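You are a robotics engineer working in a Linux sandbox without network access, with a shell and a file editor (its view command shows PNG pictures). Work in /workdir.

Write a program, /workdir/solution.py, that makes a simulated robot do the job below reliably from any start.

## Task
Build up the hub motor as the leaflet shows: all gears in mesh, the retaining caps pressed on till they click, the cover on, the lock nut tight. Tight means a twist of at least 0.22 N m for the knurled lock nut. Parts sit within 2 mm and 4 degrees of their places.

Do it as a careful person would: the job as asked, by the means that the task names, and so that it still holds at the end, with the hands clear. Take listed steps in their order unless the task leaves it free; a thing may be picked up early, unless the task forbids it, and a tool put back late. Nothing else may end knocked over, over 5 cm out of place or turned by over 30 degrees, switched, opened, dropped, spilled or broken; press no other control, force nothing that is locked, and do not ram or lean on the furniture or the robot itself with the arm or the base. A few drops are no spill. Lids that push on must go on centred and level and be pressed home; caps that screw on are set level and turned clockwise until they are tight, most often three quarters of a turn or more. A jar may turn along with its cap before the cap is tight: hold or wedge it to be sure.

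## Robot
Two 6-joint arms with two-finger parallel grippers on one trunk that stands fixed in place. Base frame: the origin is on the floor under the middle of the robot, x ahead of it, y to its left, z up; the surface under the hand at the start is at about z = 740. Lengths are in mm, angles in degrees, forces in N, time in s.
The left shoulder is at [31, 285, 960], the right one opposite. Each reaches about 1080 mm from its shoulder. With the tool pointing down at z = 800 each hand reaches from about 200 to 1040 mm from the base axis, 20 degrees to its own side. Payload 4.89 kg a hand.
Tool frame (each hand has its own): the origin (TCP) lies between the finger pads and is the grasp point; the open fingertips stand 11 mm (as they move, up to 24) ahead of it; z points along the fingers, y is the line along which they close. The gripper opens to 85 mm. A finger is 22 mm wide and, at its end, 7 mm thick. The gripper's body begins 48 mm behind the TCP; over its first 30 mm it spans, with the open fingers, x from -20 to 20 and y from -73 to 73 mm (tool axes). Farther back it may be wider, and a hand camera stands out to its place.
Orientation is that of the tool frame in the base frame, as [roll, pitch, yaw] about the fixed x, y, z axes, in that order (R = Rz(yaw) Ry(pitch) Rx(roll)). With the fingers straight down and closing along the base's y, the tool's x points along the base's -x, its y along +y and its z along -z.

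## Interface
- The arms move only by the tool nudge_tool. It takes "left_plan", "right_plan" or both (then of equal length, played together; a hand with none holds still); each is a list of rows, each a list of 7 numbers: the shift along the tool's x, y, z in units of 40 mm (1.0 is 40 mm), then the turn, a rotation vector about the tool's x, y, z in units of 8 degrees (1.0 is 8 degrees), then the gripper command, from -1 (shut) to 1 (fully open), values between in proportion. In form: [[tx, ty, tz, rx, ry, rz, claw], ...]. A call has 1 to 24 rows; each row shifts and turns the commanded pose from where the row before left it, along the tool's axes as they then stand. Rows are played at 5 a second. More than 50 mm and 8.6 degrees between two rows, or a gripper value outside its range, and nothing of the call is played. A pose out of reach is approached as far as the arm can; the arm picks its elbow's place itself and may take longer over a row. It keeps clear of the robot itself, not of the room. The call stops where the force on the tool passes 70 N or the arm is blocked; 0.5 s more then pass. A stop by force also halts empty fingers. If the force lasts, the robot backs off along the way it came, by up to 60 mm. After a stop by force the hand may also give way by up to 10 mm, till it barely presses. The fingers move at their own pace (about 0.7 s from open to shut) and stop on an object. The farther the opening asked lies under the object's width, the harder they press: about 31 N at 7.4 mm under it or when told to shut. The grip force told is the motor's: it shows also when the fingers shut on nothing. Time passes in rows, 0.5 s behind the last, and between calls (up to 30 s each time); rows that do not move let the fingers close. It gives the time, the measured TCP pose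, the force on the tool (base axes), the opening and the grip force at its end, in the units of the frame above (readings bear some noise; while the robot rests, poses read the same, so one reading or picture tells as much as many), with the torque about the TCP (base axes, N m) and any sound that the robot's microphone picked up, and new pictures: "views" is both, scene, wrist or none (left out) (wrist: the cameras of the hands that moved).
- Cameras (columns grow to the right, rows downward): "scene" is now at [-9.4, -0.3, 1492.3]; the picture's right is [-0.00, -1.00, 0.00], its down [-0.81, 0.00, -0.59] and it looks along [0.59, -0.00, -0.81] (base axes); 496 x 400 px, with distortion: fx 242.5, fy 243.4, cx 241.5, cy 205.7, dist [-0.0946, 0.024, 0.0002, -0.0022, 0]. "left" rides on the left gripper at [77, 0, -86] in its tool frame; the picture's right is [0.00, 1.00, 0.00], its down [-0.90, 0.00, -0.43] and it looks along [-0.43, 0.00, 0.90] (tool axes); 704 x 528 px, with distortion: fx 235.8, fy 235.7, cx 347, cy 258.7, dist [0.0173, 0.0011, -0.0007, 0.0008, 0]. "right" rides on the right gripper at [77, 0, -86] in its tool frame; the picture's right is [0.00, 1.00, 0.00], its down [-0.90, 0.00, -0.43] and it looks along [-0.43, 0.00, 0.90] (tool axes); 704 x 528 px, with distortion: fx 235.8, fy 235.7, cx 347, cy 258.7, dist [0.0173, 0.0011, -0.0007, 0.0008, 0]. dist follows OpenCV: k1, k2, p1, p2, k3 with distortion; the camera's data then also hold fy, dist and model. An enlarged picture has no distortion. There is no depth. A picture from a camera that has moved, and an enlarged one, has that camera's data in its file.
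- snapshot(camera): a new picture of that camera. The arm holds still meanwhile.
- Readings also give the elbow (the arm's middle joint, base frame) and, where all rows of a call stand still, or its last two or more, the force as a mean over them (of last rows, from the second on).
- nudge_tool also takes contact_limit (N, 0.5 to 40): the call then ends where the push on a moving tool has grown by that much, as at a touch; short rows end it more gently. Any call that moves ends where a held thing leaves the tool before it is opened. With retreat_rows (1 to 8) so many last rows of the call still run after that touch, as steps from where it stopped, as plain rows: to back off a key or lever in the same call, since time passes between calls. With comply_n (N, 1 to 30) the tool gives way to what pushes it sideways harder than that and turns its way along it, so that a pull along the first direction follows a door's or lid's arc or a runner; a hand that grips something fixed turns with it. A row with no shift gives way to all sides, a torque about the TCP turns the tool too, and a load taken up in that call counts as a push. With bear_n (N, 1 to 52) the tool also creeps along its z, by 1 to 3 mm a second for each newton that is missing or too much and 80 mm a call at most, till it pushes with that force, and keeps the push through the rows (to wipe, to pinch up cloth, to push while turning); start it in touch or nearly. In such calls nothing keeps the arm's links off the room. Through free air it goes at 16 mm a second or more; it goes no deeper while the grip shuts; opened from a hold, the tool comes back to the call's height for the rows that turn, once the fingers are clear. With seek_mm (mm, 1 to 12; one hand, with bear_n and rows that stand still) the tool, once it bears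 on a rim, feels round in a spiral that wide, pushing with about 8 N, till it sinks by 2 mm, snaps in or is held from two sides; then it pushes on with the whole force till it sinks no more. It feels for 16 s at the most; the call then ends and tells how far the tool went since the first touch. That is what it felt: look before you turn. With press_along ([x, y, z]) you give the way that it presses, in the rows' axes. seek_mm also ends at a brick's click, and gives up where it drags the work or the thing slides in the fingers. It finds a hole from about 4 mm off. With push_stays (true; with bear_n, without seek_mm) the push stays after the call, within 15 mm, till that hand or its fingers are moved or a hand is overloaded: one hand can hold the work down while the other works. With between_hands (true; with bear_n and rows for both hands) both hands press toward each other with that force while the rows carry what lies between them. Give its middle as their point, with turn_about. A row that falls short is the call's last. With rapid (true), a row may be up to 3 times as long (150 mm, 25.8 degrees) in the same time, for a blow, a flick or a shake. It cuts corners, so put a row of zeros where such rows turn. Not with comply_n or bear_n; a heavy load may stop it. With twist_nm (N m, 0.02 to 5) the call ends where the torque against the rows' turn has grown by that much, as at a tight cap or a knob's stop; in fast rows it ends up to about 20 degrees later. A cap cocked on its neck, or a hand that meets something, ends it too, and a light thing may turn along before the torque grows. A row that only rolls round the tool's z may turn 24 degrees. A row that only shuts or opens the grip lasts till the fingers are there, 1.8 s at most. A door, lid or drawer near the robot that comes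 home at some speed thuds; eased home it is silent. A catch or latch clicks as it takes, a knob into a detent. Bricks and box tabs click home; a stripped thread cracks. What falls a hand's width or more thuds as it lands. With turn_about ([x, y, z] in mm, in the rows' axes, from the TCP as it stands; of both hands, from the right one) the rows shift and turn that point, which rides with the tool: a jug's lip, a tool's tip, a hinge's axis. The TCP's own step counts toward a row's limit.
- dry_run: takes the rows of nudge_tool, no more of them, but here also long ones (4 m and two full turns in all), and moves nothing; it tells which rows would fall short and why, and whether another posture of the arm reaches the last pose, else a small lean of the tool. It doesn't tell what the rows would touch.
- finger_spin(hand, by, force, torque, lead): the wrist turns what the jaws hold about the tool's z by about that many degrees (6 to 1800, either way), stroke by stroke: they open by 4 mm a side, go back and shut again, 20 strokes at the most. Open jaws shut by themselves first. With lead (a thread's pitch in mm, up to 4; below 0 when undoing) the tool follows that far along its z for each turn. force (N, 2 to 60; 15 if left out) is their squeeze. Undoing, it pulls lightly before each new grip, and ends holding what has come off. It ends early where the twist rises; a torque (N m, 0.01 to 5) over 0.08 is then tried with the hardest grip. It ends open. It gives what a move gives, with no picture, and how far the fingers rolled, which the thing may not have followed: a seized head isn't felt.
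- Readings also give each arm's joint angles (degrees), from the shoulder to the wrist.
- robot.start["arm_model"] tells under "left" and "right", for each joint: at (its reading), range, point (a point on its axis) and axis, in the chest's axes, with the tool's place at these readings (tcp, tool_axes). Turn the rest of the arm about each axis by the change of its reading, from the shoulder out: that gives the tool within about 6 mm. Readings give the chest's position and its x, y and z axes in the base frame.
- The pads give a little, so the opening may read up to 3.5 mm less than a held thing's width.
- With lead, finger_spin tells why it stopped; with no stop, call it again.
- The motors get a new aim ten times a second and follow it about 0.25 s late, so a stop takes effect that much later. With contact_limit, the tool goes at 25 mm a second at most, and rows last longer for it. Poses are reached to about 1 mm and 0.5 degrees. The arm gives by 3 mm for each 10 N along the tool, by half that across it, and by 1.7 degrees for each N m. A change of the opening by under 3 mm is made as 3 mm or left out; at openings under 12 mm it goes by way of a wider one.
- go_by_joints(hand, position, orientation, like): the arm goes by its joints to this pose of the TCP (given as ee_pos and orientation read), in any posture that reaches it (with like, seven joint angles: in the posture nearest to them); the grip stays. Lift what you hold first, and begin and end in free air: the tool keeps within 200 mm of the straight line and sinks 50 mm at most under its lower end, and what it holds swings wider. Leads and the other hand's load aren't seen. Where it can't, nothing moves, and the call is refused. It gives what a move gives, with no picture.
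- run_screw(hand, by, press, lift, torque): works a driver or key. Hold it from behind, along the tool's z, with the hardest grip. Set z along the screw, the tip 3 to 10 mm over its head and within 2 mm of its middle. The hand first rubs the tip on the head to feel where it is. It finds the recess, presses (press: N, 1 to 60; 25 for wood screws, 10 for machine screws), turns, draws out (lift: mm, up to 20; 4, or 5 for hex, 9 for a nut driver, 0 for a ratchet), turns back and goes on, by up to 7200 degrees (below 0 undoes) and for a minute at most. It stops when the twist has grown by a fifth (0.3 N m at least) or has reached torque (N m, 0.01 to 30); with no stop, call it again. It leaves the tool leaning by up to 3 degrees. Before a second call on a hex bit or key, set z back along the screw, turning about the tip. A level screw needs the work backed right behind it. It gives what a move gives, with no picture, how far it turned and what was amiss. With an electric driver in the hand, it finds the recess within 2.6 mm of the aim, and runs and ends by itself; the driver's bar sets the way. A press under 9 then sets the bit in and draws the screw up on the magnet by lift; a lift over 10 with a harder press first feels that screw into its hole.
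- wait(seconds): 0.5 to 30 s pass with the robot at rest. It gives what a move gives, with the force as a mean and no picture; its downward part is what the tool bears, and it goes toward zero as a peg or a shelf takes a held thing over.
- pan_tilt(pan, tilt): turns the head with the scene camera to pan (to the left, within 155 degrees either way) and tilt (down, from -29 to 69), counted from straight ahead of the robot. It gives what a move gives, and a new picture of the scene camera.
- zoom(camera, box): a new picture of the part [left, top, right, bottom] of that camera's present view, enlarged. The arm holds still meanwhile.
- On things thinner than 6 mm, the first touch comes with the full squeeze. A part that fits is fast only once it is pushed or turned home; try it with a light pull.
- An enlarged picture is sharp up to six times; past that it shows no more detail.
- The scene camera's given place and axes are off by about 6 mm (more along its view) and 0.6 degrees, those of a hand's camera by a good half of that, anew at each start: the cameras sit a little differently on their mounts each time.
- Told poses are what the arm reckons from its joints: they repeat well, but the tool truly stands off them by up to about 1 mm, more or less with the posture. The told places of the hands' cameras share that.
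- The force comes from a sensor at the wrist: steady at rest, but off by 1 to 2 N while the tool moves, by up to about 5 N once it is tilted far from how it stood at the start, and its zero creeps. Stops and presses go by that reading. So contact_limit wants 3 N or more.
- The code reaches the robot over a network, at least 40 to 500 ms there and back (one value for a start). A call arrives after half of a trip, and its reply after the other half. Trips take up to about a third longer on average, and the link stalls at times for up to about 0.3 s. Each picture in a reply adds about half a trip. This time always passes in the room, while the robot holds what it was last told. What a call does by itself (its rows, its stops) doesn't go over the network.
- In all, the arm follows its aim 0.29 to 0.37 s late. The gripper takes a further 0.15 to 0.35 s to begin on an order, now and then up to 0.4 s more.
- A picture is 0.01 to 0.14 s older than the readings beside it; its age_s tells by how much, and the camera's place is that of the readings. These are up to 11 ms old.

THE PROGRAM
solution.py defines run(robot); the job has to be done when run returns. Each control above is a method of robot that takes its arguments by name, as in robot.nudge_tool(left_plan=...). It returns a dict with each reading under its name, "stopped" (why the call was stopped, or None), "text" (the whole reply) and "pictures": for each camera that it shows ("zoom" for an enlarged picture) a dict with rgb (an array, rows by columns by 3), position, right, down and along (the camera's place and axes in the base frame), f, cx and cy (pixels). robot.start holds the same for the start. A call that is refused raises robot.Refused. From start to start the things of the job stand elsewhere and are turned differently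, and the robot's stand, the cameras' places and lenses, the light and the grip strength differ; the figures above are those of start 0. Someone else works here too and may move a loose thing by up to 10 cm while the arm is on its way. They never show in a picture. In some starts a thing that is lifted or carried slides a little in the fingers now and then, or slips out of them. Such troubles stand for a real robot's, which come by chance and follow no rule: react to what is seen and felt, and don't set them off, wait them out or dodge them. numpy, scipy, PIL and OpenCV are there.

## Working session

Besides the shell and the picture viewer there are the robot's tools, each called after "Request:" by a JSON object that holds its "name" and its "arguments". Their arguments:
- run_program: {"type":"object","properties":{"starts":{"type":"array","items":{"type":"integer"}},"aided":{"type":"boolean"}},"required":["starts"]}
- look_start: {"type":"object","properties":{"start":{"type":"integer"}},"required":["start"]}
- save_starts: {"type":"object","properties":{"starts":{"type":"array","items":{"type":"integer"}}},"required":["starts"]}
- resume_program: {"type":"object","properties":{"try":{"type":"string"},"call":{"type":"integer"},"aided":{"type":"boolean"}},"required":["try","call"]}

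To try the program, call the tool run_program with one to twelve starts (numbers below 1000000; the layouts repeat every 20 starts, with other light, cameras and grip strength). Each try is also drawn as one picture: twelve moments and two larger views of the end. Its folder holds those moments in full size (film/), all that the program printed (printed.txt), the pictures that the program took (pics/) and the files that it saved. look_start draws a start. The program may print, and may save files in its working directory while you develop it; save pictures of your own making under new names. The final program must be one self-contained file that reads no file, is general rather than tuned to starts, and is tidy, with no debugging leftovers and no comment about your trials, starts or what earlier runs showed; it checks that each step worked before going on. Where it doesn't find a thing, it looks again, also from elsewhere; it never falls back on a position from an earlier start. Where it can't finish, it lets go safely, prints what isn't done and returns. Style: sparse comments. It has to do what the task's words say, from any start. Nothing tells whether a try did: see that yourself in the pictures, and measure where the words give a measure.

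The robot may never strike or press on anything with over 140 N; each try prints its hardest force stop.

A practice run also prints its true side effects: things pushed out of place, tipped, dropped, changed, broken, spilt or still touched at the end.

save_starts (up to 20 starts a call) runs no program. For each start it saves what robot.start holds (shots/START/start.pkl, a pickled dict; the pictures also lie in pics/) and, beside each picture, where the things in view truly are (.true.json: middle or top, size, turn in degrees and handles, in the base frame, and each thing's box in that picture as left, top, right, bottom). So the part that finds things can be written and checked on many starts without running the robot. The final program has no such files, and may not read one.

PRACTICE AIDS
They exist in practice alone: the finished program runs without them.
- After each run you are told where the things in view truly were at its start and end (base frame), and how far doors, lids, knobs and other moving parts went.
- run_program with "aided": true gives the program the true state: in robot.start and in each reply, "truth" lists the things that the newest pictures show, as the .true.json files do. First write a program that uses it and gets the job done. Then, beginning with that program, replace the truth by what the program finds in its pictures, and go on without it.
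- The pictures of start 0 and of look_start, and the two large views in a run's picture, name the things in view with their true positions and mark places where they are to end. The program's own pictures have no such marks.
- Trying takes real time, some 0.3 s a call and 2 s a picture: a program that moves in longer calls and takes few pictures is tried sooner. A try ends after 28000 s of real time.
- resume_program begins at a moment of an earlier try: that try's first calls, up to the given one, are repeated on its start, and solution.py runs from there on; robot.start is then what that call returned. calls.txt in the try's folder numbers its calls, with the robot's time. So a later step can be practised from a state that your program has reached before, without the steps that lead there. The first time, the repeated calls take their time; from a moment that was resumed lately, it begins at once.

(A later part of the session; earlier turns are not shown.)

```bash
cd /workdir; cat dev/b_motion.py; cat dev/z_debug.py
```

```text
class Trouble(Exception):
    """A step that cannot be done."""


class Lost(Exception):
    """The held part has left the fingers."""


def down(yaw):
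    """Fingers down; at yaw 0 the camera is on the robot's side."""
    return Rotation.from_euler('z', yaw, degrees=True).as_matrix() @ np.diag([-1.0, 1.0, -1.0])


def tips(opening):
    """How far the fingertips stand ahead of the TCP."""
    return np.interp(opening, [0, 15, 30, 45, 60, 85], [23.8, 24.1, 23.4, 21.5, 18.9, 10.7])


class Arm:
    def __init__(self, robot, side):
        self.robot, self.side, self.sign = robot, side, 1 if side == 'left' else -1
        self.claw, self.fix, self.hub = 1.0, np.zeros(6), None
        self.holding, self.heard = False, ''
        self.read(robot.start)
        self.camera = View(robot.start['pictures'][side])
        self.first_pos, self.first_rot = self.pos, self.rot

    def set_pose(self, pos, rot):
        self.pos, self.rot = pos, rot
        self.yaw = self.turn_near(np.degrees(np.arctan2(-rot[0, 1], rot[1, 1])), pos)

    def read(self, reply):
        self.set_pose(np.array(reply[self.side + '_ee_pos'], float),
                      Rotation.from_euler('xyz', reply[self.side + '_orientation'], degrees=True).as_matrix())
        self.opening = reply[self.side + '_opening']
        self.torque = reply[self.side + '_wrist_torque']
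        self.force = np.array(reply[self.side + '_ft_force'], float)  #D
        self.heard += str(reply.get('heard') or '')
        self.reply = reply  #D
        if self.holding and self.opening < 3:
            self.holding = False
            raise Lost
        return reply

    def distance(self, point):
        return np.hypot(point[0] - 60, point[1] - 420 * self.sign)

    def neutral(self, point):
        """The yaw at which the wrist is in the middle of its range over this point."""
        bearing = np.arctan2(point[1] - 420 * self.sign, point[0] - 60)
        return np.degrees(bearing + self.sign * np.arcsin(min(1, 133 / self.distance(point))))

    def turn_near(self, yaw, point, period=360):
        return self.neutral(point) + wrap(yaw - self.neutral(point), period)

    def play(self, rows, **options):
        """True if all rows ran."""
        for i in range(0, len(rows), 24):
            if self.read(self.robot.nudge_tool(**{self.side + '_plan': rows[i:i + 24]}, **options))['stopped']:
                if 'as was asked' not in self.reply['stopped']: log('STOP', self.side, self.reply['stopped'], self.pos, self.force)  #D
                return False
        return True

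    def still(self, n):
        return [[0.0] * 6 + [self.claw]] * n

    def move(self, pos, yaw=None, lean=np.eye(3), step=40, settle=0, **options):
        """A straight move; `lean` tilts the tool from upright, and with no yaw it keeps its orientation."""
        shift = np.round(pos - self.pos)
        spin, tilt = 0.0, np.zeros(3)
        if yaw is not None:
            spin = np.round(2 * (yaw - self.yaw)) / 2
            tilt = Rotation.from_matrix(self.rot.T @ down(self.yaw) @ lean).as_rotvec(degrees=True)
            tilt = tilt * (abs(tilt) > 0.4)
        n = int(max(1, np.ceil(np.linalg.norm(shift) / step), np.ceil((abs(spin) + np.linalg.norm(tilt)) / 8)))
        rows, rot = [], self.rot
        for k in np.arange(1, n + 1) / n:
            after = (Rotation.from_euler('z', k * spin, degrees=True).as_matrix() @ self.rot
                     @ Rotation.from_rotvec(k * tilt, degrees=True).as_matrix())
            turn = Rotation.from_matrix(rot.T @ after).as_rotvec(degrees=True)
            rows.append(np.r_[rot.T @ shift / n / 40, turn / 8, self.claw].tolist())
            rot = after
        return self.play(rows + self.still(settle), **options)

    def rise(self, z, **options):
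        return self.pos[2] > z - 1 or self.move(np.r_[self.pos[:2], z], **options)

    def grip(self, opening):
        self.holding = False
        self.claw = float(np.clip(opening / 42.5 - 1, -1, 1))
        self.play(self.still(3))

    def twist(self, torque):
        """Grips and turns clockwise till the twist at rest reaches `torque`; returns the most it got to."""
        free, twists = self.torque[2], []
        self.grip(0)
        while len(twists) < 45 and max(twists, default=0) < torque:
            self.play([[0, 0, 0, 0, 0, 2 / 8, self.claw]] + self.still(1))
            twists.append(self.torque[2] - free)
        log('twists', np.array(twists))  #D
        self.grip(self.opening + 12)
        return max(twists)

    def zoom(self, box):
        view = View(self.robot.zoom(camera=self.side, box=[int(v) for v in box])['pictures']['zoom'], self.fix)
        turn = view.told_axes @ self.camera.told_axes.T
        self.set_pose(view.told_pos + turn @ (self.first_pos - self.camera.told_pos), turn @ self.first_rot)
        return view

    def look(self, point, half):
        """An enlarged view of what lies within `half` of a point."""
        camera = self.camera
        camera.correct(self.fix)
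        point = self.first_pos + self.first_rot @ self.rot.T @ (point - self.pos)
        height, width = camera.image.shape[:2]
        size = np.clip(half * camera.f[0] / ((point - camera.pos) @ camera.axes[:, 2]), 44, height / 2)
        size = size * np.r_[width / height, 1]
        middle = np.clip(camera.project(point), size, [width, height] - size)
        return self.zoom(np.r_[middle - size, middle + size])


class Hold:
    """A part in the fingers: its top and axis in the tool's frame, and a tooth's bearing from the hand's yaw."""

    def __init__(self, arm, part, top):
        self.arm, self.part, self.origin = arm, part, (top, arm.yaw)
        view = arm.look(top, part.r + 16)
        record('grasp', arm, part, top)  #D
        pose = measure(view, part, top, 8, part.slack)
        free = refine(view, part, pose.top, UP, 5)
        self.bias, self.support = arm.rot.T @ (free.top - pose.top), pose.support
        self.note(pose.top, UP, pose.phase)
        log('grasp', part.name, arm.opening, self.offset, 'sup', pose.support, 'bias', self.bias)  #D

    def note(self, top, axis, phase):
        rot = self.arm.rot
        self.offset, self.phase = rot.T @ (top - self.arm.pos), phase - self.arm.yaw
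        self.axis = rot.T @ axis if tilt_of(rot.T @ axis) > 3 else -UP

    @property
    def top(self):
        return self.arm.pos + self.arm.rot @ self.offset

    def check(self):
        """Looks whether the part has slid in the fingers; True if it is still held well enough to go on."""
        arm, part = self.arm, self.part
        view = arm.look(self.top, part.r + 16)
        record('hold', arm, part, self.top)  #D
        top, axis = self.top, arm.rot @ self.axis
        pose = refine(view, part, top, axis, part.slack)
        log('hold', part.name, arm.opening, arm.rot.T @ (pose.top - top), 'sup', pose.support / self.support,  #D
            wrap(pose.phase - arm.yaw - self.phase, 360 / part.teeth.n) if part.teeth else '')  #D
        if pose.support > 0.6 * self.support and np.linalg.norm((pose.top - top)[:2]) < 0.5 + part.slack / 4:
            self.phase = pose.phase - arm.yaw
            return True
        pose = max((measure(view, part, top - k * UP, 10, 5) for k in (0, 3, 6)), key=lambda p: p.support)
        log('SLID', part.name, arm.rot.T @ (pose.top - top) - self.bias, np.degrees(arm.rot.T @ pose.axis)[:2], pose.support / self.support)  #D
        if pose.support < 0.7 * self.support:
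            arm.play(arm.still(1))
            return False
        self.note(pose.top - arm.rot @ self.bias, pose.axis, pose.phase)
        return tilt_of(self.axis) < 12 and abs(self.offset[0]) < 8 and self.offset[2] < tips(part.width) - 2.5

    def bring(self, top, yaw, **options):
        """Moves the part's top to this point, with the part upright."""
        lean = Rotation.align_vectors([-UP], [self.axis])[0].as_matrix()
        return self.arm.move(top - down(yaw) @ lean @ self.offset, yaw, lean, **options)

    def aim(self, top, yaw):
        for _ in range(3):
            self.bring(top, yaw, settle=2)
            if np.abs(self.top - top)[:2].max() < 0.6:
                break

    def lower(self, z, force):
        """Lowers the part's top to this height or till it touches; returns how much is missing."""
        if self.top[2] > z + 0.5:
            self.arm.move(self.arm.pos + (z - self.top[2]) * UP, step=1.5, settle=2, contact_limit=force)
        return self.top[2] - z

    def sink(self, z):
        """Lowers the part to this height, feeling for the way in where it catches."""
        arm = self.arm
        rests = self.part in (RING, COVER, NUT)
        for attempt, force in enumerate((7, 12, 10, 10)):
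            if attempt > 1 and self.part is PLANET:
                self.jiggle(4 * attempt - 4)
            elif attempt == 2:
                arm.play(arm.still(5), bear_n=8, seek_mm=4)
            if self.lower(z - 1.5 * rests, force) < 1.3 + 2 * rests or 'snap' in arm.heard:
                if self.part is BEARING:
                    arm.rise(arm.pos[2] + z - self.top[2], contact_limit=15)
                return True
            log('CAUGHT', self.part.name, attempt, self.top[2] - z, arm.force)  #D
        return False

    def jiggle(self, degrees):
        """Turns a gear to and fro and round a small circle under a light push."""
        k = np.arange(17) / 16
        path = np.c_[rays(720 * k)[:, :2] * np.sin(np.pi * k)[:, None] / 40, np.minimum(k * 16, 1) / 20,
                     0 * k, 0 * k, np.sin(2 * np.pi * k) * degrees / 8]
        self.arm.play([step + [self.arm.claw] for step in np.diff(path, axis=0).tolist()])


CALLS = [0, 0.0]


def log(*things):
    def show(t):
        if isinstance(t, (float, np.floating)):
            return f'{t:.2f}'
        if isinstance(t, np.ndarray):
            return '[' + ' '.join(f'{v:.2f}' for v in t.ravel()) + ']'
        return str(t)
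    with open('log.txt', 'a') as f:
        f.write(f'#{CALLS[0]} t{CALLS[1]:.0f} ' + ' '.join(show(t) for t in things) + '\n')


LAST = {}


def record(kind, arm, part, top, **more):
    import json
    entry = dict(call=CALLS[0], kind=kind, side=arm.side, part=part.name, top=top, pos=arm.pos, rot=arm.rot, fix=arm.fix,
                 hub=arm.hub, opening=arm.opening, truth=LAST.get('truth'), **more)
    with open('records.txt', 'a') as f:
        f.write(json.dumps(entry, default=lambda a: a.tolist()) + '\n')


class Counted:
    def __init__(self, robot):
        self._robot = robot

    def __getattr__(self, name):
        thing = getattr(self._robot, name)
        if name in ('start', 'Refused'):
            return thing

        def call(**kw):
            reply = thing(**kw)
            CALLS[0] += 1
            LAST['truth'] = reply.get('truth')
            CALLS[1] = reply.get('time_s', CALLS[1])
            sounds = {k: v for k, v in reply.items() if 'sound' in k or 'heard' in k}
            if sounds:
                log('SOUND', sounds)
            with open('texts.txt', 'a') as f:
                f.write(f'#{CALLS[0]} {name} {reply.get("text")}\n')
            return reply
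        return call


plain_run = run


def run(robot):
    plain_run(Counted(robot))


def FAULT(part):
    return 0


def study_drop(job, arm, part, top):
    arm.rise(job.hub[2] + 130)
    arm.grip(85)
    xy = top[:2]
    for yaw in (-70, 0, 70):
        arm.move(np.r_[xy, job.hub[2] + 130], arm.neutral(xy) + yaw, settle=3)
        arm.look(np.r_[xy, job.hub[2] - 30], 150)
        record('drop', arm, part, top)
    near = [t for t in LAST.get('truth') or [] if part.name in t['name']]
    print('LOST', part.name, 'at', (top - job.hub).round(), [((np.array(t['centre']) - job.hub).round().tolist(), t['tilt']) for t in near])
```

```bash
cd /workdir; cat dev/c_task.py
```

```text
TRAVEL = 190.0
NUT_PITCH, NUT_TORQUE = 1.25, 0.3


def hand_hull(opening):
    """Points on the hand and on the camera's line of sight, in the tool's frame."""
    half = opening / 2
    corners = [(11, half, 0), (11, half + 7, 0), (0, half + 7, 0), (11, half + 13, 7), (0, half + 13, 7),
               (14, half + 22, 25), (16, half + 31, 45), (20, 0, 70), (20, 40, 70), (20, 73, 70), (55, 25, 105),
               (38, 25, 120)]
    points = [(sx * x, sy * y, h) for x, y, h in corners for sx in (1, -1) for sy in (1, -1)]
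    points += [(x, y, 105) for x in (65, 82, 98) for y in (-14, 0, 14)]
    points += [(15 + 62 * k, 0, 10 + 130 * k) for k in (0.2, 0.4, 0.6, 0.8)]
    return np.array(points) * [1, 1, -1] + tips(opening) * UP


def bearing_of(vector):
    return np.degrees(np.arctan2(vector[1], vector[0]))


class Job:
    def __init__(self, robot):
        self.robot = robot
        self.arms = [Arm(robot, 'left'), Arm(robot, 'right')]
        self.hub, self.pins = None, None
        self.sightings, self.foot, self.misses = [], np.zeros((0, 3)), []
        self.fitted, self.hold = [], None

    def table(self, arm):
        return arm.hub[2] - PLATE_OVER_TABLE

    def nearest_arm(self, xy):
        return min(self.arms, key=lambda a: a.distance(xy))

    def park(self, arm):
        arm.rise(self.hub[2] + 130)
        arm.move(np.array([450, 450 * arm.sign, self.hub[2] + 257]), 0)

    def travel(self, arm, pos, yaw):
        """Takes an empty hand to a pose, over everything on the table and with the other hand away."""
        other = self.arms[arm is self.arms[0]]
        if other.pos[1] * other.sign < 440 or other.pos[2] < self.hub[2] + 250:
            self.park(other)
        safe = self.hub[2] - PLATE_OVER_TABLE + TRAVEL
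        arm.rise(safe)
        arm.move(np.r_[pos[:2], max(safe, pos[2])], yaw, settle=3 * int(pos[2] >= safe))
        if pos[2] < safe:
            arm.move(pos, yaw, settle=3)

    def find_hub(self):
        z = 740 + PLATE_OVER_TABLE
        self.hub, score = max((spot_hub(View(p), z) for p in self.robot.start['pictures'].values()), key=lambda s: s[1])
        log('hub', self.hub, score)  #D

    def learn_hub(self, arm):
        """Calibrates the hand's camera on the hub and feels the height of its axle."""
        hub, views = self.hub, []
        neutral = arm.neutral(hub)
        self.travel(arm, hub + 170 * UP, neutral)
        for turn, shift in ((0, (0, 0, 170)), (0, (50, 0, 130)), (0, (0, 60, 130)), (0, (0, -60, 130)),
                            (90, (0, 0, 95)), (-90, (0, 0, 95)), (0, (0, 0, 95))):
            arm.move(hub + shift, neutral + turn, settle=3)
            views.append(arm.look(hub + 10 * UP, 76))
        _, hub, _ = calibrate(views, hub)
        arm.grip(0)
        arm.move(hub + (AXLE_H + tips(0) + 10) * UP, neutral)
        arm.move(hub + (AXLE_H + tips(0) - 10) * UP, step=1, contact_limit=4)
        hub[2] = arm.pos[2] - tips(0) - AXLE_H
        arm.rise(hub[2] + 130)
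        arm.grip(85)
        arm.fix, arm.hub, error = calibrate(views, hub)
        self.hub, self.pins = arm.hub, pin_angle(views, arm.hub) + np.array([0, 120, -120])
        log('cal', arm.side, arm.fix, arm.hub, error, self.pins[0])  #D

    def survey(self, arm, xy, height):
        """Looks down from over this place and brings the list of loose parts up to date."""
        self.travel(arm, np.r_[xy, self.table(arm) + height], 0)
        if arm.claw < 1:
            arm.grip(85)
        view = arm.zoom([160, 30, 544, 318] if height > TRAVEL else [171, 60, 523, 324])
        record('survey', arm, RING, arm.pos, height=height)  #D
        half = (270, 380) if height > TRAVEL else (180, 220)
        found, in_view, foot = spot_parts(view, arm.pos + [15, 0, 0], half, arm.hub)
        self.foot = np.r_[self.foot, np.reshape(foot, (-1, 3))]
        found = [s for s in found if in_view(s) and s.xy[1] > -600 and self.leaflet_gap(np.r_[s.xy, 0][None]) > 5]
        self.sightings = found + [s for s in self.sightings if not in_view(s)
                                  and all(np.linalg.norm(s.xy - t.xy) > 15 for t in found)]
        log('survey', arm.side, arm.pos, [(s.part.name[:3], s.xy.round().tolist(), round(s.score, 2)) for s in found])  #D
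        return found

    def lookout(self, xy):
        """Where the hand goes to see this place with the hub out of the way."""
        away = xy - self.hub[:2]
        distance = np.linalg.norm(away)
        return xy + [60, 0] + 25 * away / distance if distance < 150 else xy

    def leaflet_gap(self, points):
        """How far points (x, y, height over the table) stay from the leaflet, which leans back."""
        behind = self.foot[abs(self.foot[:, 1] - self.hub[1]) < 150]
        if len(behind) < 5:
            return np.inf
        foot = self.foot[abs(self.foot[:, 0] - np.median(behind[:, 0])) < 18]
        slope, x0 = np.polyfit(foot[:, 1], foot[:, 0], 1)
        x, y, height = points.T
        return np.max([x0 + slope * y + 0.5 * height - x, foot[:, 1].min() - y, y - foot[:, 1].max()], 0).min()

    def gap(self, points, but):
        """The least room that points (x, y, height over the table) have, leaving out the part at `but`."""
        hub, turn = self.hub[:2], self.pins[0]
        stack = 28 if (COVER, None) in self.fitted else 24
        posts = [(hub, 77, 60), (hub, 64, PLATE_OVER_TABLE + stack), (hub, 18, PLATE_OVER_TABLE + AXLE_H)]
        posts += [(hub + 71 * u[:2], 28, 21) for u in rays(turn + np.array([45, 135, 225, 315]))]
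        posts += [(hub + 81 * u[:2], 15, 8) for u in rays(turn + np.array([0, 180]))]
        posts += [(s.xy, s.part.r, s.part.height) for s in self.sightings if np.linalg.norm(s.xy - but) > 12]
        return min(np.maximum(np.linalg.norm(points[:, :2] - xy, axis=1) - r, points[:, 2] - h).min()
                   for xy, r, h in posts)

    def find(self, part, goal):
        """The hand to use and a fresh sighting of such a part, best one near `goal`."""
        def merit(s):
            tries = sum(m.part is part and np.linalg.norm(m.xy - s.xy) < 12 for m in self.misses)
            return min(s.score, 0.7) - 0.12 * tries

        places = [(dx, dy) for dy in (200, -200, 400, -400) for dx in (-130, 120)]
        for _ in range(24):
            known = [s for s in self.sightings if s.part is part and merit(s) > 0.3]
            if known:
                best = max(known, key=lambda s: merit(s) - np.linalg.norm(s.xy - goal) / 5000)
                arm = self.nearest_arm(best.xy)
                found = self.survey(arm, self.lookout(best.xy), TRAVEL)
                near = [s for s in found if s.part is part and merit(s) > 0.3 and np.linalg.norm(s.xy - best.xy) < 25]
                if near:
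                    return arm, near[0]
                self.sightings = [s for s in self.sightings if s is not best]
            elif places:
                xy = self.hub[:2] + places.pop(0)
                self.survey(self.nearest_arm(xy), xy, 320)
        raise Trouble(f'no {part.name} was found')

    def grasp_pose(self, part, top, yaw):
        aside = 52 * rays(yaw + 90) if part is RING else 0
        return top - aside + (tips(part.width) - part.depth) * UP

    def grasp_yaw(self, arm, part, top, liked):
        hull = hand_hull(part.width + 14)

        def merit(yaw):
            points = self.grasp_pose(part, top, yaw) - self.table(arm) * UP + hull @ down(yaw).T
            return min(self.gap(points, top[:2]), self.leaflet_gap(points), 14) - abs(yaw - liked) / 40

        return max(liked + np.arange(-300, 300, 5), key=lambda y: merit(y) - 99 * (abs(y - arm.neutral(top)) > 160))

    def pick(self, part, goal, liked):
        """Takes such a part from the table."""
        for turn in (0, 0, 50, -50, 100, -100, 0, 50):
            arm, seen = self.find(part, goal)
            top = np.r_[seen.xy, self.table(arm) + part.height]
            yaw = self.grasp_yaw(arm, part, top, liked + turn)
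            arm.grip(part.width + 14)
            self.travel(arm, self.grasp_pose(part, top, yaw) + 32 * UP, yaw)
            pose = measure(arm.look(top, part.r + 16), part, top, 8, part.slack)
            record('hover', arm, part, top)  #D
            log('hover', part.name, yaw, pose.top - top, pose.support)  #D
            if pose.support < 0.5:
                self.misses.append(seen)
                continue
            top = np.r_[pose.top[:2], top[2]]
            if part in (SUN, PLANET):
                pitch = 360 / part.teeth.n
                yaw += wrap(pose.phase + pitch / 2 - 90 - yaw, pitch)
            grasp = self.grasp_pose(part, top, yaw)
            arm.move(grasp + 18 * UP, yaw, settle=1)
            if arm.move(grasp, step=3, contact_limit=5):
                arm.grip(0)
                if abs(arm.opening - part.width + 0.5) < 2.5:
                    hold = Hold(arm, part, top)
                    if hold.support > 0.4 and abs(hold.offset[0]) < 6:
                        self.sightings = [s for s in self.sightings if s is not seen]
                        arm.holding, self.hold = True, hold
                        return hold
                arm.grip(part.width + 14)
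            log('MISSED', part.name, arm.opening, arm.pos - grasp)  #D
        raise Trouble(f'the {part.name} could not be picked up')

    def carry(self, hold, seat, pin, yaw):
        """Takes the part low over the table and round the hub, then up and over its place."""
        arm, part = hold.arm, hold.part
        start, away = hold.top, hold.top - arm.hub
        radius, turn = part.r + 112, 0 if pin is None else wrap(pin - bearing_of(away))
        turn = turn - np.clip(turn, -40, 40)
        if not turn:
            radius = min(radius, np.linalg.norm(away[:2]))
        corners = arm.hub + radius * rays(bearing_of(away) + np.linspace(0, turn, 1 + int(np.ceil(abs(turn) / 35))))
        stops = np.r_[[start], corners] * [1, 1, 0]
        way = np.concatenate([np.linspace(a, b, 2 + int(np.linalg.norm(b - a) / 8)) for a, b in zip(stops, stops[1:])])
        body = np.r_[hand_hull(part.width) @ arm.rot.T + arm.pos - start + part.height * UP, part.r * circle(24)]
        swept = (way[:, None] + body).reshape(-1, 3)
        low = next(h for h in range(27, 140, 3) if self.gap(swept + h * UP, start[:2]) > 7)
        log('carry', low, turn)  #D
        high = arm.hub[2] + (AXLE_H if pin is None else PIN_H) + 8 + part.height
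        hold.trail = [(np.r_[p[:2], self.table(arm) + low + part.height], arm.yaw) for p in stops]
        hold.trail.append((np.r_[stops[-1, :2], max(high, hold.trail[0][0][2])], arm.yaw))
        for top, facing in hold.trail:
            hold.bring(top, facing, step=20)
        hold.bring(top, yaw, settle=1)
        if not hold.check():
            return False
        hold.bring(top, yaw)
        hold.bring(np.r_[seat[:2], top[2]], yaw, step=15)
        return True

    def put_back(self, hold):
        """Returns a part along the way it came and lets go of it."""
        arm, (origin, yaw) = hold.arm, hold.origin
        log('PUT BACK')  #D
        hold.bring(np.r_[hold.top[:2], hold.trail[-1][0][2] + 6], arm.yaw, step=5, contact_limit=12)
        for top, facing in hold.trail[::-1]:
            hold.bring(top + 6 * UP, facing, step=20)
        hold.lower(origin[2] - 8, 5)
        arm.grip(hold.part.width + 14)
        self.sightings.append(Sighting(hold.part, origin[:2], 1.0))

    def mesh_yaws(self, hold, pin, yaw):
        """The yaws near this one at which a planet's teeth fit into the sun gear and into the ring gear."""
        ring = yaw + wrap(pin - (66 * (pin - self.ring) / 360 + 0.5) * 15 - hold.phase - yaw, 15)
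        sun = ring + wrap(pin + (18 * (pin - self.sun) / 360 + 0.5) * 15 - hold.phase - ring, 15)
        return ring if any(part is PLANET for part, _ in self.fitted) else sun, ring

    def insert(self, hold, seat, pin, yaw):
        """Lowers the part into its place; True once it is far enough in to be let go."""
        arm, part = hold.arm, hold.part
        over = seat + (part.entry + 5) * UP
        for _ in range(4):
            hold.bring(over, yaw, step=8, settle=2, contact_limit=10)
            if not hold.check():
                return False
            if part is PLANET:
                first, yaw = self.mesh_yaws(hold, pin, yaw)
                hold.aim(over, first)
                if not hold.sink(seat[2] + 15):
                    continue
                hold.aim(np.r_[seat[:2], hold.top[2]], yaw)
            else:
                hold.aim(over + FAULT(part), yaw)
            log('over', hold.top - seat, arm.force)  #D
            done = hold.sink(seat[2] + part.release)
            log('down', hold.top - seat, arm.force, done)  #D
            if done:
                return True
        return False

    def feel(self, arm, top, opening, force, yaw):
        """Presses the fingertips on a point; returns how high over it they end."""
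        goal = top + tips(opening) * UP
        arm.grip(opening)
        arm.move(np.r_[goal[:2], arm.pos[2]], yaw)
        if arm.move(goal + 4 * UP, step=2, contact_limit=4) and arm.move(goal - 3 * UP, step=1, contact_limit=4):
            height = -np.inf
        else:
            arm.play(arm.still(10), bear_n=force)
            height = arm.pos[2] - goal[2]
        log('feel', height, arm.force)  #D
        return height

    def press_home(self, arm, part, seat):
        """Presses a part that was let go into its place; True if it is felt to sit there."""
        yaw = arm.yaw
        clear = max(arm.pos[2] + part.depth, seat[2] + tips(0)) + 6
        if part is not RING:
            arm.rise(clear, step=10)
            opening = {SUN: 15, BEARING: 11, PLANET: 25, CAP: 0, COVER: 17, NUT: 17}[part]
            for force in (35, 45) if part is CAP else (12, 20):
                if abs(self.feel(arm, seat, opening, force, yaw)) < 0.8:
                    return part is not CAP or 'snap' in arm.heard
                arm.rise(clear, step=10)
            return False
        for _ in range(3):
            level = True
            for way in rays(self.pins + 60):
                arm.rise(seat[2] + tips(0) + 16)
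                height = self.feel(arm, seat + 53 * way, 0, 10, yaw)
                if abs(height) > 0.7:
                    level = False
                    if height > 0:
                        arm.move(arm.pos - 2 * way, step=0.5, bear_n=10)
            if level:
                return True
        return False

    def tighten(self, arm, seat):
        """Spins the nut down and twists it on in small steps; True once it withstands the twist."""
        height, best = NUT.release, 0
        for _ in range(7):
            arm.grip(NUT.width + 12)
            arm.move(seat + (height + tips(NUT.width) - NUT.depth) * UP, arm.yaw, step=3, contact_limit=10)
            reply = arm.read(self.robot.finger_spin(hand=arm.side, by=900, lead=NUT_PITCH, torque=0.24, force=20))
            height = max(0, height - NUT_PITCH * reply.get('fingers rolled', 0) / 360)
            log('spin', arm.pos - seat, reply['stopped'], reply.get('fingers rolled'), height)  #D
            if reply['stopped'] or not height:
                arm.move(np.r_[seat[:2], seat[2] + height + tips(NUT.width) - NUT.depth - 1],
                         arm.neutral(seat) + 60, step=3, settle=2)
                best = max(best, arm.twist(NUT_TORQUE))
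                log('twist', best, arm.yaw - arm.neutral(seat))  #D
                if best > NUT_TORQUE - 0.04:
                    return True
        return False

    def inspect(self, arm, part, seat):
        """Looks at the hub from between two pins; True if the part is seen in its place."""
        arm.rise(arm.hub[2] + 95)
        arm.grip(85)
        arm.move(arm.hub + 95 * UP, arm.turn_near(self.pins[0] + 60, arm.hub, 120), settle=3)
        view = arm.look(arm.hub + 12 * UP, 70)
        record('inspect', arm, part, seat, pins=self.pins)  #D
        if part is not COVER and part is not NUT:
            ring = measure(view, RING, arm.hub + RING.height * UP, 3)
            self.ring = ring.phase
            self.sun = tooth_phase(view, SUN.teeth, arm.hub + SUN.height * UP, np.eye(3))
        pose = measure(view, part, seat, 3)
        log('inspect', part.name, pose.top - seat, pose.support, 'ring', self.ring, 'sun', self.sun)  #D
        return pose.support > 0.3 and np.linalg.norm(pose.top - seat) < 1.6

    def fit(self, part, pin=None):
        yaw = self.pins[0] + 30 * (part is RING) if pin is None else wrap(pin, 180)
        aside = 0 if pin is None else rays(pin)
        for _ in range(6):
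            hold = self.pick(part, (self.hub + 130 * aside)[:2], yaw)
            arm = hold.arm
            arm.heard = ''
            seat = arm.hub + (part.seat + part.height) * UP + PIN_CIRCLE * aside
            try:
                if not (self.carry(hold, seat, pin, yaw) and self.insert(hold, seat, pin, yaw)):
                    self.put_back(hold)
                    continue
            except Lost:
                log('LOST', part.name, hold.top - arm.hub)  #D
                study_drop(self, arm, part, hold.top)  #D
                if self.inspect(arm, part, seat):
                    log('fell into place')  #D
                else:
                    continue
            arm.holding = False
            if part is not NUT:
                arm.grip(part.width + 5)
            elif not self.tighten(arm, seat):
                raise Trouble('the lock nut does not get tight')
            felt = self.press_home(arm, part, seat)
            if self.inspect(arm, part, seat) and felt:
                self.fitted.append((part, pin))
                return
            raise Trouble(f'the {part.name} does not sit in its place')
        raise Trouble(f'the {part.name} could not be put in')

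    def assemble(self):
        self.find_hub()
        for arm in self.arms:
            self.learn_hub(arm)
            for dx in (-130, 120):
                self.survey(arm, self.hub[:2] + [dx, 200 * arm.sign], 320)
        self.fit(RING)
        self.fit(SUN)
        for part in (BEARING, PLANET, CAP):
            for pin in self.pins:
                self.fit(part, pin)
        self.fit(COVER)
        self.fit(NUT)


def run(robot):
    job = Job(robot)
    try:
        job.assemble()
        print('The hub motor is built up.')
    except Trouble as trouble:
        print(f'Not finished: {trouble}.')
    for arm in job.arms:
        job.park(arm)
```

```bash
cd /workdir; cat dev/x_drops.py; cat tmp/calls.py; for s in 41 47 48; do echo == $s; grep -v survey runs/015_start$s/log.txt | head -50; done
```

```text
def run(robot):
    robot = Counted(robot)
    rng = np.random.default_rng(int(abs(robot.start['left_ee_pos'][0] * 10 + robot.start['right_ee_pos'][1] * 1000)))
    job = Job(robot)
    job.find_hub()
    for arm in job.arms:
        job.learn_hub(arm)
        for dx in (-130, 120):
            job.survey(arm, job.hub[:2] + [dx, 200 * arm.sign], 320)
    steps = [(RING, None), (SUN, None)] + [(p, a) for p in (BEARING, PLANET, CAP) for a in job.pins] + [(COVER, None), (NUT, None)]
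    k = rng.choice([0, 1, 2, 3, 5, 6, 8, 8, 9, 11])
    for part, pin in steps[:k]:
        job.fit(part, pin)

    def everything():
        out = []
        for a in job.arms:
            out += robot.snapshot(camera=a.side)['truth']
        return out + robot.snapshot(camera='scene')['truth']

    for part, pin in steps[k:k + 5]:
        aside = 0 if pin is None else rays(pin)
        yaw = job.pins[0] + 30 * (part is RING) if pin is None else wrap(pin, 180)
        try:
            hold = job.pick(part, (job.hub + 130 * aside)[:2], yaw)
            arm = hold.arm
            seat = arm.hub + (part.seat + part.height) * UP + PIN_CIRCLE * aside
            r = rng.uniform(38, 95) + (rng.uniform(-15, 30) if part.r > 50 else 0)
            way = pin + rng.uniform(-25, 25) if pin is not None else bearing_of(hold.top - arm.hub)
            job.carry(hold, arm.hub + r * rays(way), pin, yaw)
        except (Trouble, Lost) as e:
            print('skip', part.name, repr(e))
            continue
        at = hold.top
        before = [t for t in everything() if part.name in t['name'] and np.linalg.norm(t['centre'] - at) > 12 + part.height / 2]
        arm.holding = False
        arm.claw = 1.0
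        arm.play(arm.still(8))
        arm.rise(job.hub[2] + 200)
        now = [t for t in everything() if part.name in t['name'] and all(np.linalg.norm(np.subtract(t['centre'], b['centre'])) > 4 for b in before)]
        if not now:
            print('gone', part.name)
            continue
        t = min(now, key=lambda t: np.linalg.norm(t['centre'] - at))
        c = np.array(t['centre'])
        print(part.name, 'r', round(r), '->', (c - job.hub).round(), 'r', np.linalg.norm((c - job.hub)[:2]).round(), t['tilt'])
        xy = job.hub[:2] if np.linalg.norm((c - job.hub)[:2]) < 70 else c[:2] + rng.uniform(-30, 30, 2)
        if arm.distance(xy) > 880 or arm.distance(xy) < 300:
            continue
        for turn in (-135, -45, 45, 135):
            y = arm.neutral(xy) + turn
            job.travel(arm, np.r_[xy, job.table(arm) + 260] - 50 * rays(y), y)
            arm.look(np.r_[xy, job.table(arm) + 40], 90 + part.r)
            record('drop', arm, part, np.r_[xy, 0], true_one=t, at=at, fitted=[(p.name, a) for p, a in job.fitted], pins=job.pins)
import sys,re
run,side,a,b=sys.argv[1],sys.argv[2],int(sys.argv[3]),int(sys.argv[4])
t=open(f'runs/{run}/texts.txt').read()
for m in re.finditer(r'^#(\d+) (\w+) (.*?)(?=^#\d+ |\Z)',t,re.M|re.S):
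    if a<=int(m[1])<=b:
        g=lambda k:(re.search(rf'^{side}_{k}: (.*)$',m[3],re.M) or [0,''])[1]
        extra=[l for l in m[3].splitlines() if not re.match(r'(left|right|chest|head|time_s)',l)]
        print(m[1],m[2][:5],g('ee_pos'),g('orientation'),g('ft_force'),g('wrist_torque'),g('opening'),g('grasp_force'),' | '.join(extra)[:170])
== 41
#0 t0 hub [654.00 -57.00 802.00] 0.87
#22 t39 cal left [2.19 -1.63 -0.17 -0.21 0.33 0.22] [655.30 -49.24 801.40] 0.08 0.10
#48 t86 cal right [-0.74 -0.05 -3.65 -0.19 -0.00 0.17] [655.79 -50.02 802.00] 0.05 0.00
#60 t107 hover ring gear 30.00 [0.43 0.21 -0.13] 0.79
#64 t113 grasp ring gear 8.40 [0.28 51.45 15.91] sup 0.62 bias [0.01 -0.02 -0.01]
#64 t113 carry 27 0
#69 t118 hold ring gear 8.40 [0.18 0.07 0.52] sup 1.02 0.24
#73 t126 hold ring gear 8.40 [0.13 -0.16 0.96] sup 0.84 0.12
#75 t129 over [0.21 0.12 6.71] [0.00 -0.10 -0.90]
#76 t132 down [-0.16 -0.22 0.18] [-0.60 0.30 0.40] True
#80 t138 STOP left stopped in row 3 (left hand): the force on the tool passed its limit at 74 N (the readings are from after the stop); the commanded pose is now the measured one [685.50 -37.50 860.30] [4.70 -9.60 1.90]
#82 t142 feel 15.30 [1.30 -8.50 10.80]
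#85 t147 STOP left stopped in row 3 (left hand): the force on the tool passed its limit at 78 N (the readings are from after the stop); the commanded pose is now the measured one [673.80 -46.30 850.80] [8.70 -4.90 -3.80]
#87 t151 feel 13.50 [0.70 -7.00 9.10]
#93 t160 feel -2.10 [2.00 12.10 9.70]
#96 t164 STOP left stopped in row 2 (left hand): the held thing left the tool; the commanded pose is now the measured one [676.30 -8.90 847.40] [-0.70 -0.10 0.30]
#98 t168 feel -inf [0.30 -0.30 0.70]
#103 t176 feel -inf [-0.20 0.40 0.90]
#108 t184 feel -inf [0.20 -1.00 0.20]
#113 t193 feel -inf [0.80 -0.10 0.90]
#118 t201 feel -inf [0.20 -0.60 0.50]
#123 t209 feel -inf [-0.30 -0.40 0.30]
#127 t217 inspect ring gear [-1.30 2.36 0.00] 0.29 ring -0.20 sun -0.22
== 47
#0 t0 hub [603.00 -45.00 802.00] 0.90
#22 t42 cal left [1.42 -1.19 -0.20 0.10 -0.32 -0.13] [606.51 -50.55 802.30] 0.06 -0.10
#48 t93 cal right [-4.54 1.33 2.54 -0.13 -0.18 0.09] [606.23 -48.77 802.00] 0.06 0.20
#59 t114 hover ring gear 30.20 [0.48 0.47 -1.00] 0.75
#63 t120 grasp ring gear 8.30 [0.39 51.27 15.60] sup 0.56 bias [-0.00 0.00 0.01]
#63 t120 carry 27 0
#68 t128 hold ring gear 8.30 [-0.38 0.17 0.04] sup 1.09 -0.40
#72 t136 hold ring gear 8.30 [-0.38 -0.05 0.69] sup 0.86 -0.00
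#73 t138 over [-0.38 -0.09 7.03] [0.50 -0.30 -1.70]
#74 t140 down [-0.83 -0.25 -0.59] [-0.30 0.40 2.30] True
#78 t148 STOP left stopped in row 3 (left hand): the force on the tool passed its limit at 78 N (the readings are from after the stop); the commanded pose is now the measured one [630.90 -46.90 856.80] [1.80 -6.30 0.80]
#80 t153 feel 12.30 [-2.90 -0.30 9.50]
#84 t159 STOP left stopped in row 2 (left hand): the force on the tool passed its limit at 73 N (the readings are from after the stop); the commanded pose is now the measured one [625.60 -50.80 850.50] [5.60 0.20 -1.30]
#86 t163 feel 11.50 [-2.50 1.50 9.80]
#92 t173 feel -3.90 [5.90 10.50 10.40]
#95 t176 STOP left stopped in row 2 (left hand): the held thing left the tool; the commanded pose is now the measured one [627.80 -8.60 849.20] [0.10 -0.20 0.00]
#97 t181 feel -inf [0.20 -0.20 0.70]
#102 t189 feel -inf [-0.10 -0.10 0.30]
#107 t198 feel -inf [-0.40 -0.20 0.10]
#112 t206 feel -inf [0.20 0.00 0.00]
#117 t215 feel -inf [0.10 -0.50 0.20]
#122 t223 feel -inf [-0.30 -0.20 0.50]
#126 t231 inspect ring gear [1.34 1.87 0.00] 0.24 ring -2.16 sun 6.99
== 48
#0 t0 hub [558.00 48.00 802.00] 0.91
#22 t42 cal left [3.74 0.79 -3.94 0.48 -0.02 -0.20] [555.47 49.82 801.90] 0.08 0.00
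#48 t93 cal right [-2.46 0.40 2.40 0.55 0.17 0.01] [555.66 49.26 802.10] 0.06 -0.10
#60 t114 hover ring gear 4.90 [0.40 0.59 -0.78] 0.74
#64 t120 grasp ring gear 8.40 [-0.41 51.65 15.44] sup 0.58 bias [-0.00 0.01 -0.03]
#64 t120 carry 27 0
#69 t127 hold ring gear 8.40 [0.07 0.17 -0.10] sup 1.17 0.16
#73 t135 hold ring gear 8.40 [0.08 0.07 0.77] sup 0.89 0.10
#74 t137 over [0.19 -0.51 6.38] [-0.20 0.60 -1.70]
#75 t140 down [0.14 -0.38 -0.24] [-0.40 0.80 -0.10] True
#79 t147 STOP left stopped in row 3 (left hand): the force on the tool passed its limit at 102 N (the readings are from after the stop); the commanded pose is now the measured one [581.10 51.10 855.50] [1.60 -8.40 0.90]
#81 t151 feel 12.40 [-3.80 1.10 11.20]
#85 t157 STOP left stopped in row 2 (left hand): the force on the tool passed its limit at 76 N (the readings are from after the stop); the commanded pose is now the measured one [575.10 49.40 850.50] [5.70 -0.70 -3.80]
#87 t162 feel 11.40 [-3.40 2.70 10.20]
#93 t171 feel -4.10 [8.00 13.90 4.00]
#96 t175 STOP left stopped in row 2 (left hand): the force on the tool passed its limit at 84 N (the readings are from after the stop); the commanded pose is now the measured one [581.10 59.20 856.00] [7.60 -16.40 1.30]
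#98 t180 feel 13.80 [0.10 -9.30 10.10]
#102 t185 STOP left stopped in row 2 (left hand): the force on the tool passed its limit at 98 N (the readings are from after the stop); the commanded pose is now the measured one [574.50 51.50 851.30] [7.30 -1.70 -4.10]
#104 t190 feel 12.80 [-1.40 -0.80 8.40]
#110 t199 feel 5.40 [10.00 13.80 3.90]
#114 t205 STOP left stopped in row 2 (left hand): the force on the tool passed its limit at 77 N (the readings are from after the stop); the commanded pose is now the measured one [581.30 58.20 856.10] [9.80 -17.00 -0.70]
#116 t210 feel 14.80 [-1.20 -5.70 10.10]
#120 t215 STOP left stopped in row 2 (left hand): the force on the tool passed its limit at 98 N (the readings are from after the stop); the commanded pose is now the measured one [574.90 51.10 852.50] [9.30 -1.20 -3.30]
#122 t220 feel 13.80 [-1.10 -0.50 8.00]
#128 t229 feel 0.10 [9.40 13.00 4.50]
#132 t237 inspect ring gear [1.04 -0.56 0.00] 0.25 ring -2.58 sun -8.25
```

```bash
cd /workdir; python3 tmp/calls.py 015_start41 left 74 100; python3 tmp/calls.py 015_start48 left 74 100; ls runs/015_start41 runs/015_start41/film
```

```text
74 nudge [681.2, -94.3, 835.4] [-179.8, 0.0, -149.8] [0.3, 0.5, -0.9] [-0.15, 0.01, 0.01] 8.4 23.3 
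75 nudge [681.6, -93.4, 836.2] [-179.8, 0.0, -149.8] [0.0, -0.1, -0.9] [-0.07, -0.05, 0.01] 8.4 22.7 
76 nudge [681.3, -93.8, 829.4] [179.9, -0.1, -149.8] [-0.6, 0.3, 0.4] [-0.08, 0.0, 0.02] 8.4 22.6 
77 nudge [681.5, -94.3, 828.5] [-180.0, -0.1, -149.8] [0.5, -2.0, 0.1] [-0.14, -0.07, 0.0] 13.6 0.0 
78 nudge [681.1, -93.0, 853.5] [-180.0, 0.0, -149.8] [-0.7, 0.1, -1.7] [0.0, -0.14, -0.03] 13.6 0.0 
79 nudge [681.0, -93.2, 853.2] [-179.9, -0.1, -149.8] [-0.8, -0.6, -0.5] [0.0, -0.16, -0.01] 9.2 23.3 
80 nudge [685.5, -37.5, 860.3] [-175.4, -1.4, -147.5] [4.7, -9.6, 1.9] [-0.37, -0.04, 0.37] 14.8 22.3 stops so far: 1, the hardest at 74 N | stopped in row 3 (left hand): the force on the tool passed its limit at 74 N (the readings are from after the stop); the commanded 
81 nudge [686.4, -41.5, 860.5] [-175.0, -1.5, -147.6] [2.4, -9.1, -0.7] [-0.31, -0.09, 0.33] 12.0 23.7 stops so far: 1, the hardest at 74 N | stopped in row 3 (left hand): the force on the tool changed by as much as was asked; the commanded pose now lies on the row's line,
82 nudge [686.5, -43.0, 852.5] [-175.3, -1.5, -147.5] [1.3, -8.5, 10.8] [-0.37, 0.04, 0.34] 11.2 22.9 stops so far: 1, the hardest at 74 N
83 nudge [686.5, -44.1, 852.4] [-175.4, -1.2, -147.5] [4.4, -6.0, 10.3] [-0.26, 0.02, 0.29] 10.8 22.5 stops so far: 1, the hardest at 74 N
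84 nudge [686.4, -44.3, 852.4] [-175.3, -1.2, -147.6] [4.2, -5.7, 10.2] [-0.3, 0.01, 0.28] 10.8 22.7 stops so far: 1, the hardest at 74 N
85 nudge [673.8, -46.3, 850.8] [-174.6, 0.2, -147.6] [8.7, -4.9, -3.8] [-0.49, 0.08, 0.12] 10.8 22.7 stops so far: 2, the hardest at 78 N | stopped in row 3 (left hand): the force on the tool passed its limit at 78 N (the readings are from after the stop); the commanded 
86 nudge [674.2, -47.3, 851.6] [-174.0, 0.2, -147.3] [4.9, -7.5, -2.5] [-0.28, 0.02, 0.13] 10.0 23.0 stops so far: 2, the hardest at 78 N | stopped in row 3 (left hand): the force on the tool changed by as much as was asked; the commanded pose now lies on the row's line,
87 nudge [674.7, -47.5, 850.7] [-174.3, 0.4, -147.6] [0.7, -7.0, 9.1] [-0.25, 0.04, 0.17] 9.6 22.7 stops so far: 2, the hardest at 78 N
88 nudge [674.9, -47.6, 850.7] [-174.6, 0.2, -147.6] [-4.5, -6.0, 9.8] [-0.16, 0.16, 0.19] 9.6 22.3 stops so far: 2, the hardest at 78 N
89 nudge [675.4, -47.9, 850.8] [-174.4, 0.3, -147.4] [-1.6, -7.1, 7.6] [-0.17, 0.08, 0.18] 9.2 22.5 stops so far: 2, the hardest at 78 N
90 nudge [675.4, -47.9, 850.8] [-174.4, 0.4, -147.4] [-1.4, -7.2, 7.7] [-0.13, 0.07, 0.17] 9.2 22.7 stops so far: 2, the hardest at 78 N
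91 nudge [685.5, -86.0, 845.1] [178.2, 0.9, -151.5] [8.6, 17.7, -1.2] [0.39, -0.23, -0.7] 16.4 21.9 stops so far: 2, the hardest at 78 N
92 nudge [687.2, -81.7, 844.5] [177.9, 1.4, -152.1] [2.1, 8.8, -1.1] [0.18, -0.24, -0.41] 13.6 23.1 stops so far: 2, the hardest at 78 N | stopped in row 3 (left hand): the force on the tool changed by as much as was asked; the commanded pose now lies on the row's line,
93 nudge [688.3, -81.5, 835.1] [178.0, 1.7, -152.2] [2.0, 12.1, 9.7] [0.15, -0.07, -0.44] 12.8 22.2 stops so far: 2, the hardest at 78 N
94 nudge [689.0, -80.6, 845.1] [178.1, 1.9, -152.4] [7.4, 10.8, -4.6] [0.1, -0.43, -0.53] 12.0 22.9 stops so far: 2, the hardest at 78 N
95 nudge [689.0, -80.6, 845.5] [178.2, 1.8, -152.2] [7.1, 10.7, -3.9] [0.12, -0.4, -0.54] 12.0 22.5 stops so far: 2, the hardest at 78 N
96 nudge [676.3, -8.9, 847.4] [-179.7, -0.7, -148.8] [-0.7, -0.1, 0.3] [0.01, -0.08, 0.0] 0.0 18.7 stops so far: 2, the hardest at 78 N | stopped in row 2 (left hand): the held thing left the tool; the commanded pose is now the measured one
97 nudge [682.6, -3.2, 841.3] [-179.7, -0.7, -148.8] [0.2, -0.1, 0.2] [0.01, 0.02, 0.01] 0.0 18.4 stops so far: 2, the hardest at 78 N
98 nudge [681.7, -3.1, 834.2] [-179.7, -0.7, -148.8] [0.3, -0.3, 0.7] [0.04, 0.04, 0.0] 0.0 18.2 stops so far: 2, the hardest at 78 N
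99 nudge [681.8, -3.3, 853.2] [-179.7, -0.7, -148.8] [0.1, -0.1, 0.3] [0.0, 0.02, -0.02] 0.0 18.9 stops so far: 2, the hardest at 78 N
100 nudge [681.9, -3.3, 853.1] [-179.7, -0.7, -148.8] [0.2, 0.2, 0.1] [-0.02, 0.04, -0.02] 0.0 17.9 stops so far: 2, the hardest at 78 N
74 nudge [580.9, 4.3, 835.9] [-179.8, 0.2, -150.2] [-0.2, 0.6, -1.7] [-0.16, -0.07, 0.02] 8.4 37.0 
75 nudge [580.9, 4.4, 829.1] [-180.0, 0.1, -150.2] [-0.4, 0.8, -0.1] [-0.09, -0.05, 0.0] 8.4 37.1 
76 nudge [582.2, 2.2, 828.5] [-179.6, 0.2, -150.2] [3.6, -4.9, -1.6] [-0.21, -0.23, 0.02] 14.3 3.5 
77 nudge [580.8, 4.4, 853.0] [-179.9, 0.1, -150.2] [0.0, 1.0, -1.8] [-0.12, -0.03, -0.03] 13.5 0.0 
78 nudge [580.7, 4.1, 852.8] [-179.8, 0.1, -150.2] [-0.4, 0.6, -0.9] [-0.16, -0.11, 0.0] 8.9 36.4 
79 nudge [581.1, 51.1, 855.5] [-175.7, -2.1, -148.7] [1.6, -8.4, 0.9] [-0.34, 0.02, 0.23] 8.9 36.8 stops so far: 1, the hardest at 102 N | stopped in row 3 (left hand): the force on the tool passed its limit at 102 N (the readings are from after the stop); the commande
80 nudge [581.4, 50.8, 854.5] [-175.9, -2.1, -149.1] [-0.5, -3.1, -2.1] [-0.24, -0.15, 0.12] 8.9 36.8 stops so far: 1, the hardest at 102 N | stopped in row 3 (left hand): the force on the tool changed by as much as was asked; the commanded pose now lies on the row's line
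81 nudge [581.0, 50.4, 850.1] [-176.1, -1.8, -149.0] [-3.8, 1.1, 11.2] [-0.19, -0.1, 0.06] 8.9 36.6 stops so far: 1, the hardest at 102 N
82 nudge [581.1, 49.6, 850.1] [-176.2, -1.6, -149.0] [-1.2, 5.6, 11.5] [-0.11, -0.04, 0.03] 8.9 36.5 stops so far: 1, the hardest at 102 N
83 nudge [580.3, 48.5, 850.2] [-176.6, -1.7, -149.0] [0.4, 2.4, 2.7] [-0.24, -0.12, 0.01] 8.9 36.7 stops so far: 1, the hardest at 102 N
84 nudge [580.2, 48.4, 850.2] [-176.6, -1.7, -149.0] [0.3, 2.2, 2.5] [-0.25, -0.14, 0.02] 8.9 36.8 stops so far: 1, the hardest at 102 N
85 nudge [575.1, 49.4, 850.5] [-175.5, 0.3, -149.4] [5.7, -0.7, -3.8] [-0.23, 0.01, 0.02] 8.9 36.4 stops so far: 2, the hardest at 102 N | stopped in row 2 (left hand): the force on the tool passed its limit at 76 N (the readings are from after the stop); the commanded
86 nudge [575.7, 48.9, 849.2] [-175.5, 0.4, -149.5] [0.0, 1.4, -1.0] [-0.12, -0.03, 0.01] 8.9 37.5 stops so far: 2, the hardest at 102 N | stopped in row 3 (left hand): the force on the tool changed by as much as was asked; the commanded pose now lies on the row's line
87 nudge [575.8, 48.8, 849.1] [-175.4, 0.6, -149.4] [-3.4, 2.7, 10.2] [-0.12, -0.1, 0.01] 8.9 36.8 stops so far: 2, the hardest at 102 N
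88 nudge [576.9, 47.9, 849.6] [-175.5, 0.5, -149.4] [-5.4, 2.5, 11.2] [-0.1, 0.04, 0.02] 8.9 36.5 stops so far: 2, the hardest at 102 N
89 nudge [577.3, 47.9, 849.6] [-175.5, 0.4, -149.4] [-2.5, 1.2, 3.6] [-0.19, 0.04, 0.0] 8.9 36.8 stops so far: 2, the hardest at 102 N
90 nudge [577.4, 47.9, 849.7] [-175.5, 0.4, -149.4] [-2.2, 1.2, 3.2] [-0.19, 0.03, 0.0] 8.9 36.5 stops so far: 2, the hardest at 102 N
91 nudge [586.4, 12.7, 847.8] [178.8, 1.5, -152.0] [11.5, 26.5, -0.1] [0.49, -0.26, -0.96] 15.7 37.5 stops so far: 2, the hardest at 102 N
92 nudge [588.2, 17.6, 847.6] [178.2, 2.0, -153.0] [4.0, 14.0, 0.2] [0.26, -0.1, -0.67] 12.4 36.5 stops so far: 2, the hardest at 102 N | stopped in row 3 (left hand): the force on the tool changed by as much as was asked; the commanded pose now lies on the row's line
93 nudge [590.2, 17.8, 833.6] [178.2, 1.9, -153.1] [8.0, 13.9, 4.0] [0.16, 0.03, -0.7] 11.6 37.1 stops so far: 2, the hardest at 102 N
94 nudge [590.4, 18.1, 848.8] [178.5, 2.8, -153.1] [11.8, 14.0, -6.1] [0.18, -0.56, -0.74] 10.8 36.9 stops so far: 2, the hardest at 102 N
95 nudge [590.6, 18.0, 849.6] [178.5, 2.7, -153.1] [10.5, 13.3, -5.1] [0.17, -0.5, -0.7] 11.1 36.9 stops so far: 2, the hardest at 102 N
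96 nudge [581.1, 59.2, 856.0] [-174.6, -2.1, -146.5] [7.6, -16.4, 1.3] [-0.55, -0.23, 0.52] 13.2 36.2 stops so far: 3, the hardest at 102 N | stopped in row 2 (left hand): the force on the tool passed its limit at 84 N (the readings are from after the stop); the commanded
97 nudge [582.5, 55.2, 857.1] [-174.0, -2.2, -146.5] [4.7, -8.2, -1.8] [-0.42, -0.07, 0.3] 10.0 36.7 stops so far: 3, the hardest at 102 N | stopped in row 3 (left hand): the force on the tool changed by as much as was asked; the commanded pose now lies on the row's line
98 nudge [582.1, 54.1, 851.5] [-173.9, -2.2, -146.6] [0.1, -9.3, 10.1] [-0.35, -0.05, 0.32] 9.7 37.0 stops so far: 3, the hardest at 102 N
99 nudge [581.0, 52.6, 851.4] [-174.0, -2.1, -146.6] [0.8, -7.4, 8.1] [-0.37, -0.09, 0.32] 9.2 37.0 stops so far: 3, the hardest at 102 N
100 nudge [581.0, 52.4, 851.4] [-174.0, -2.3, -146.5] [-0.5, -7.1, 5.2] [-0.36, -0.17, 0.28] 8.9 37.0 stops so far: 3, the hardest at 102 N
runs/015_start41:
calls.txt
film
film.png
log.txt
pics
printed.txt
records.txt
solution.py
texts.txt

runs/015_start41/film:
00_0s.png
01_22s.png
02_35s.png
03_54s.png
04_70s.png
05_89s.png
06_103s.png
07_126s.png
08_142s.png
09_169s.png
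10_188s.png
11_217s.png
```

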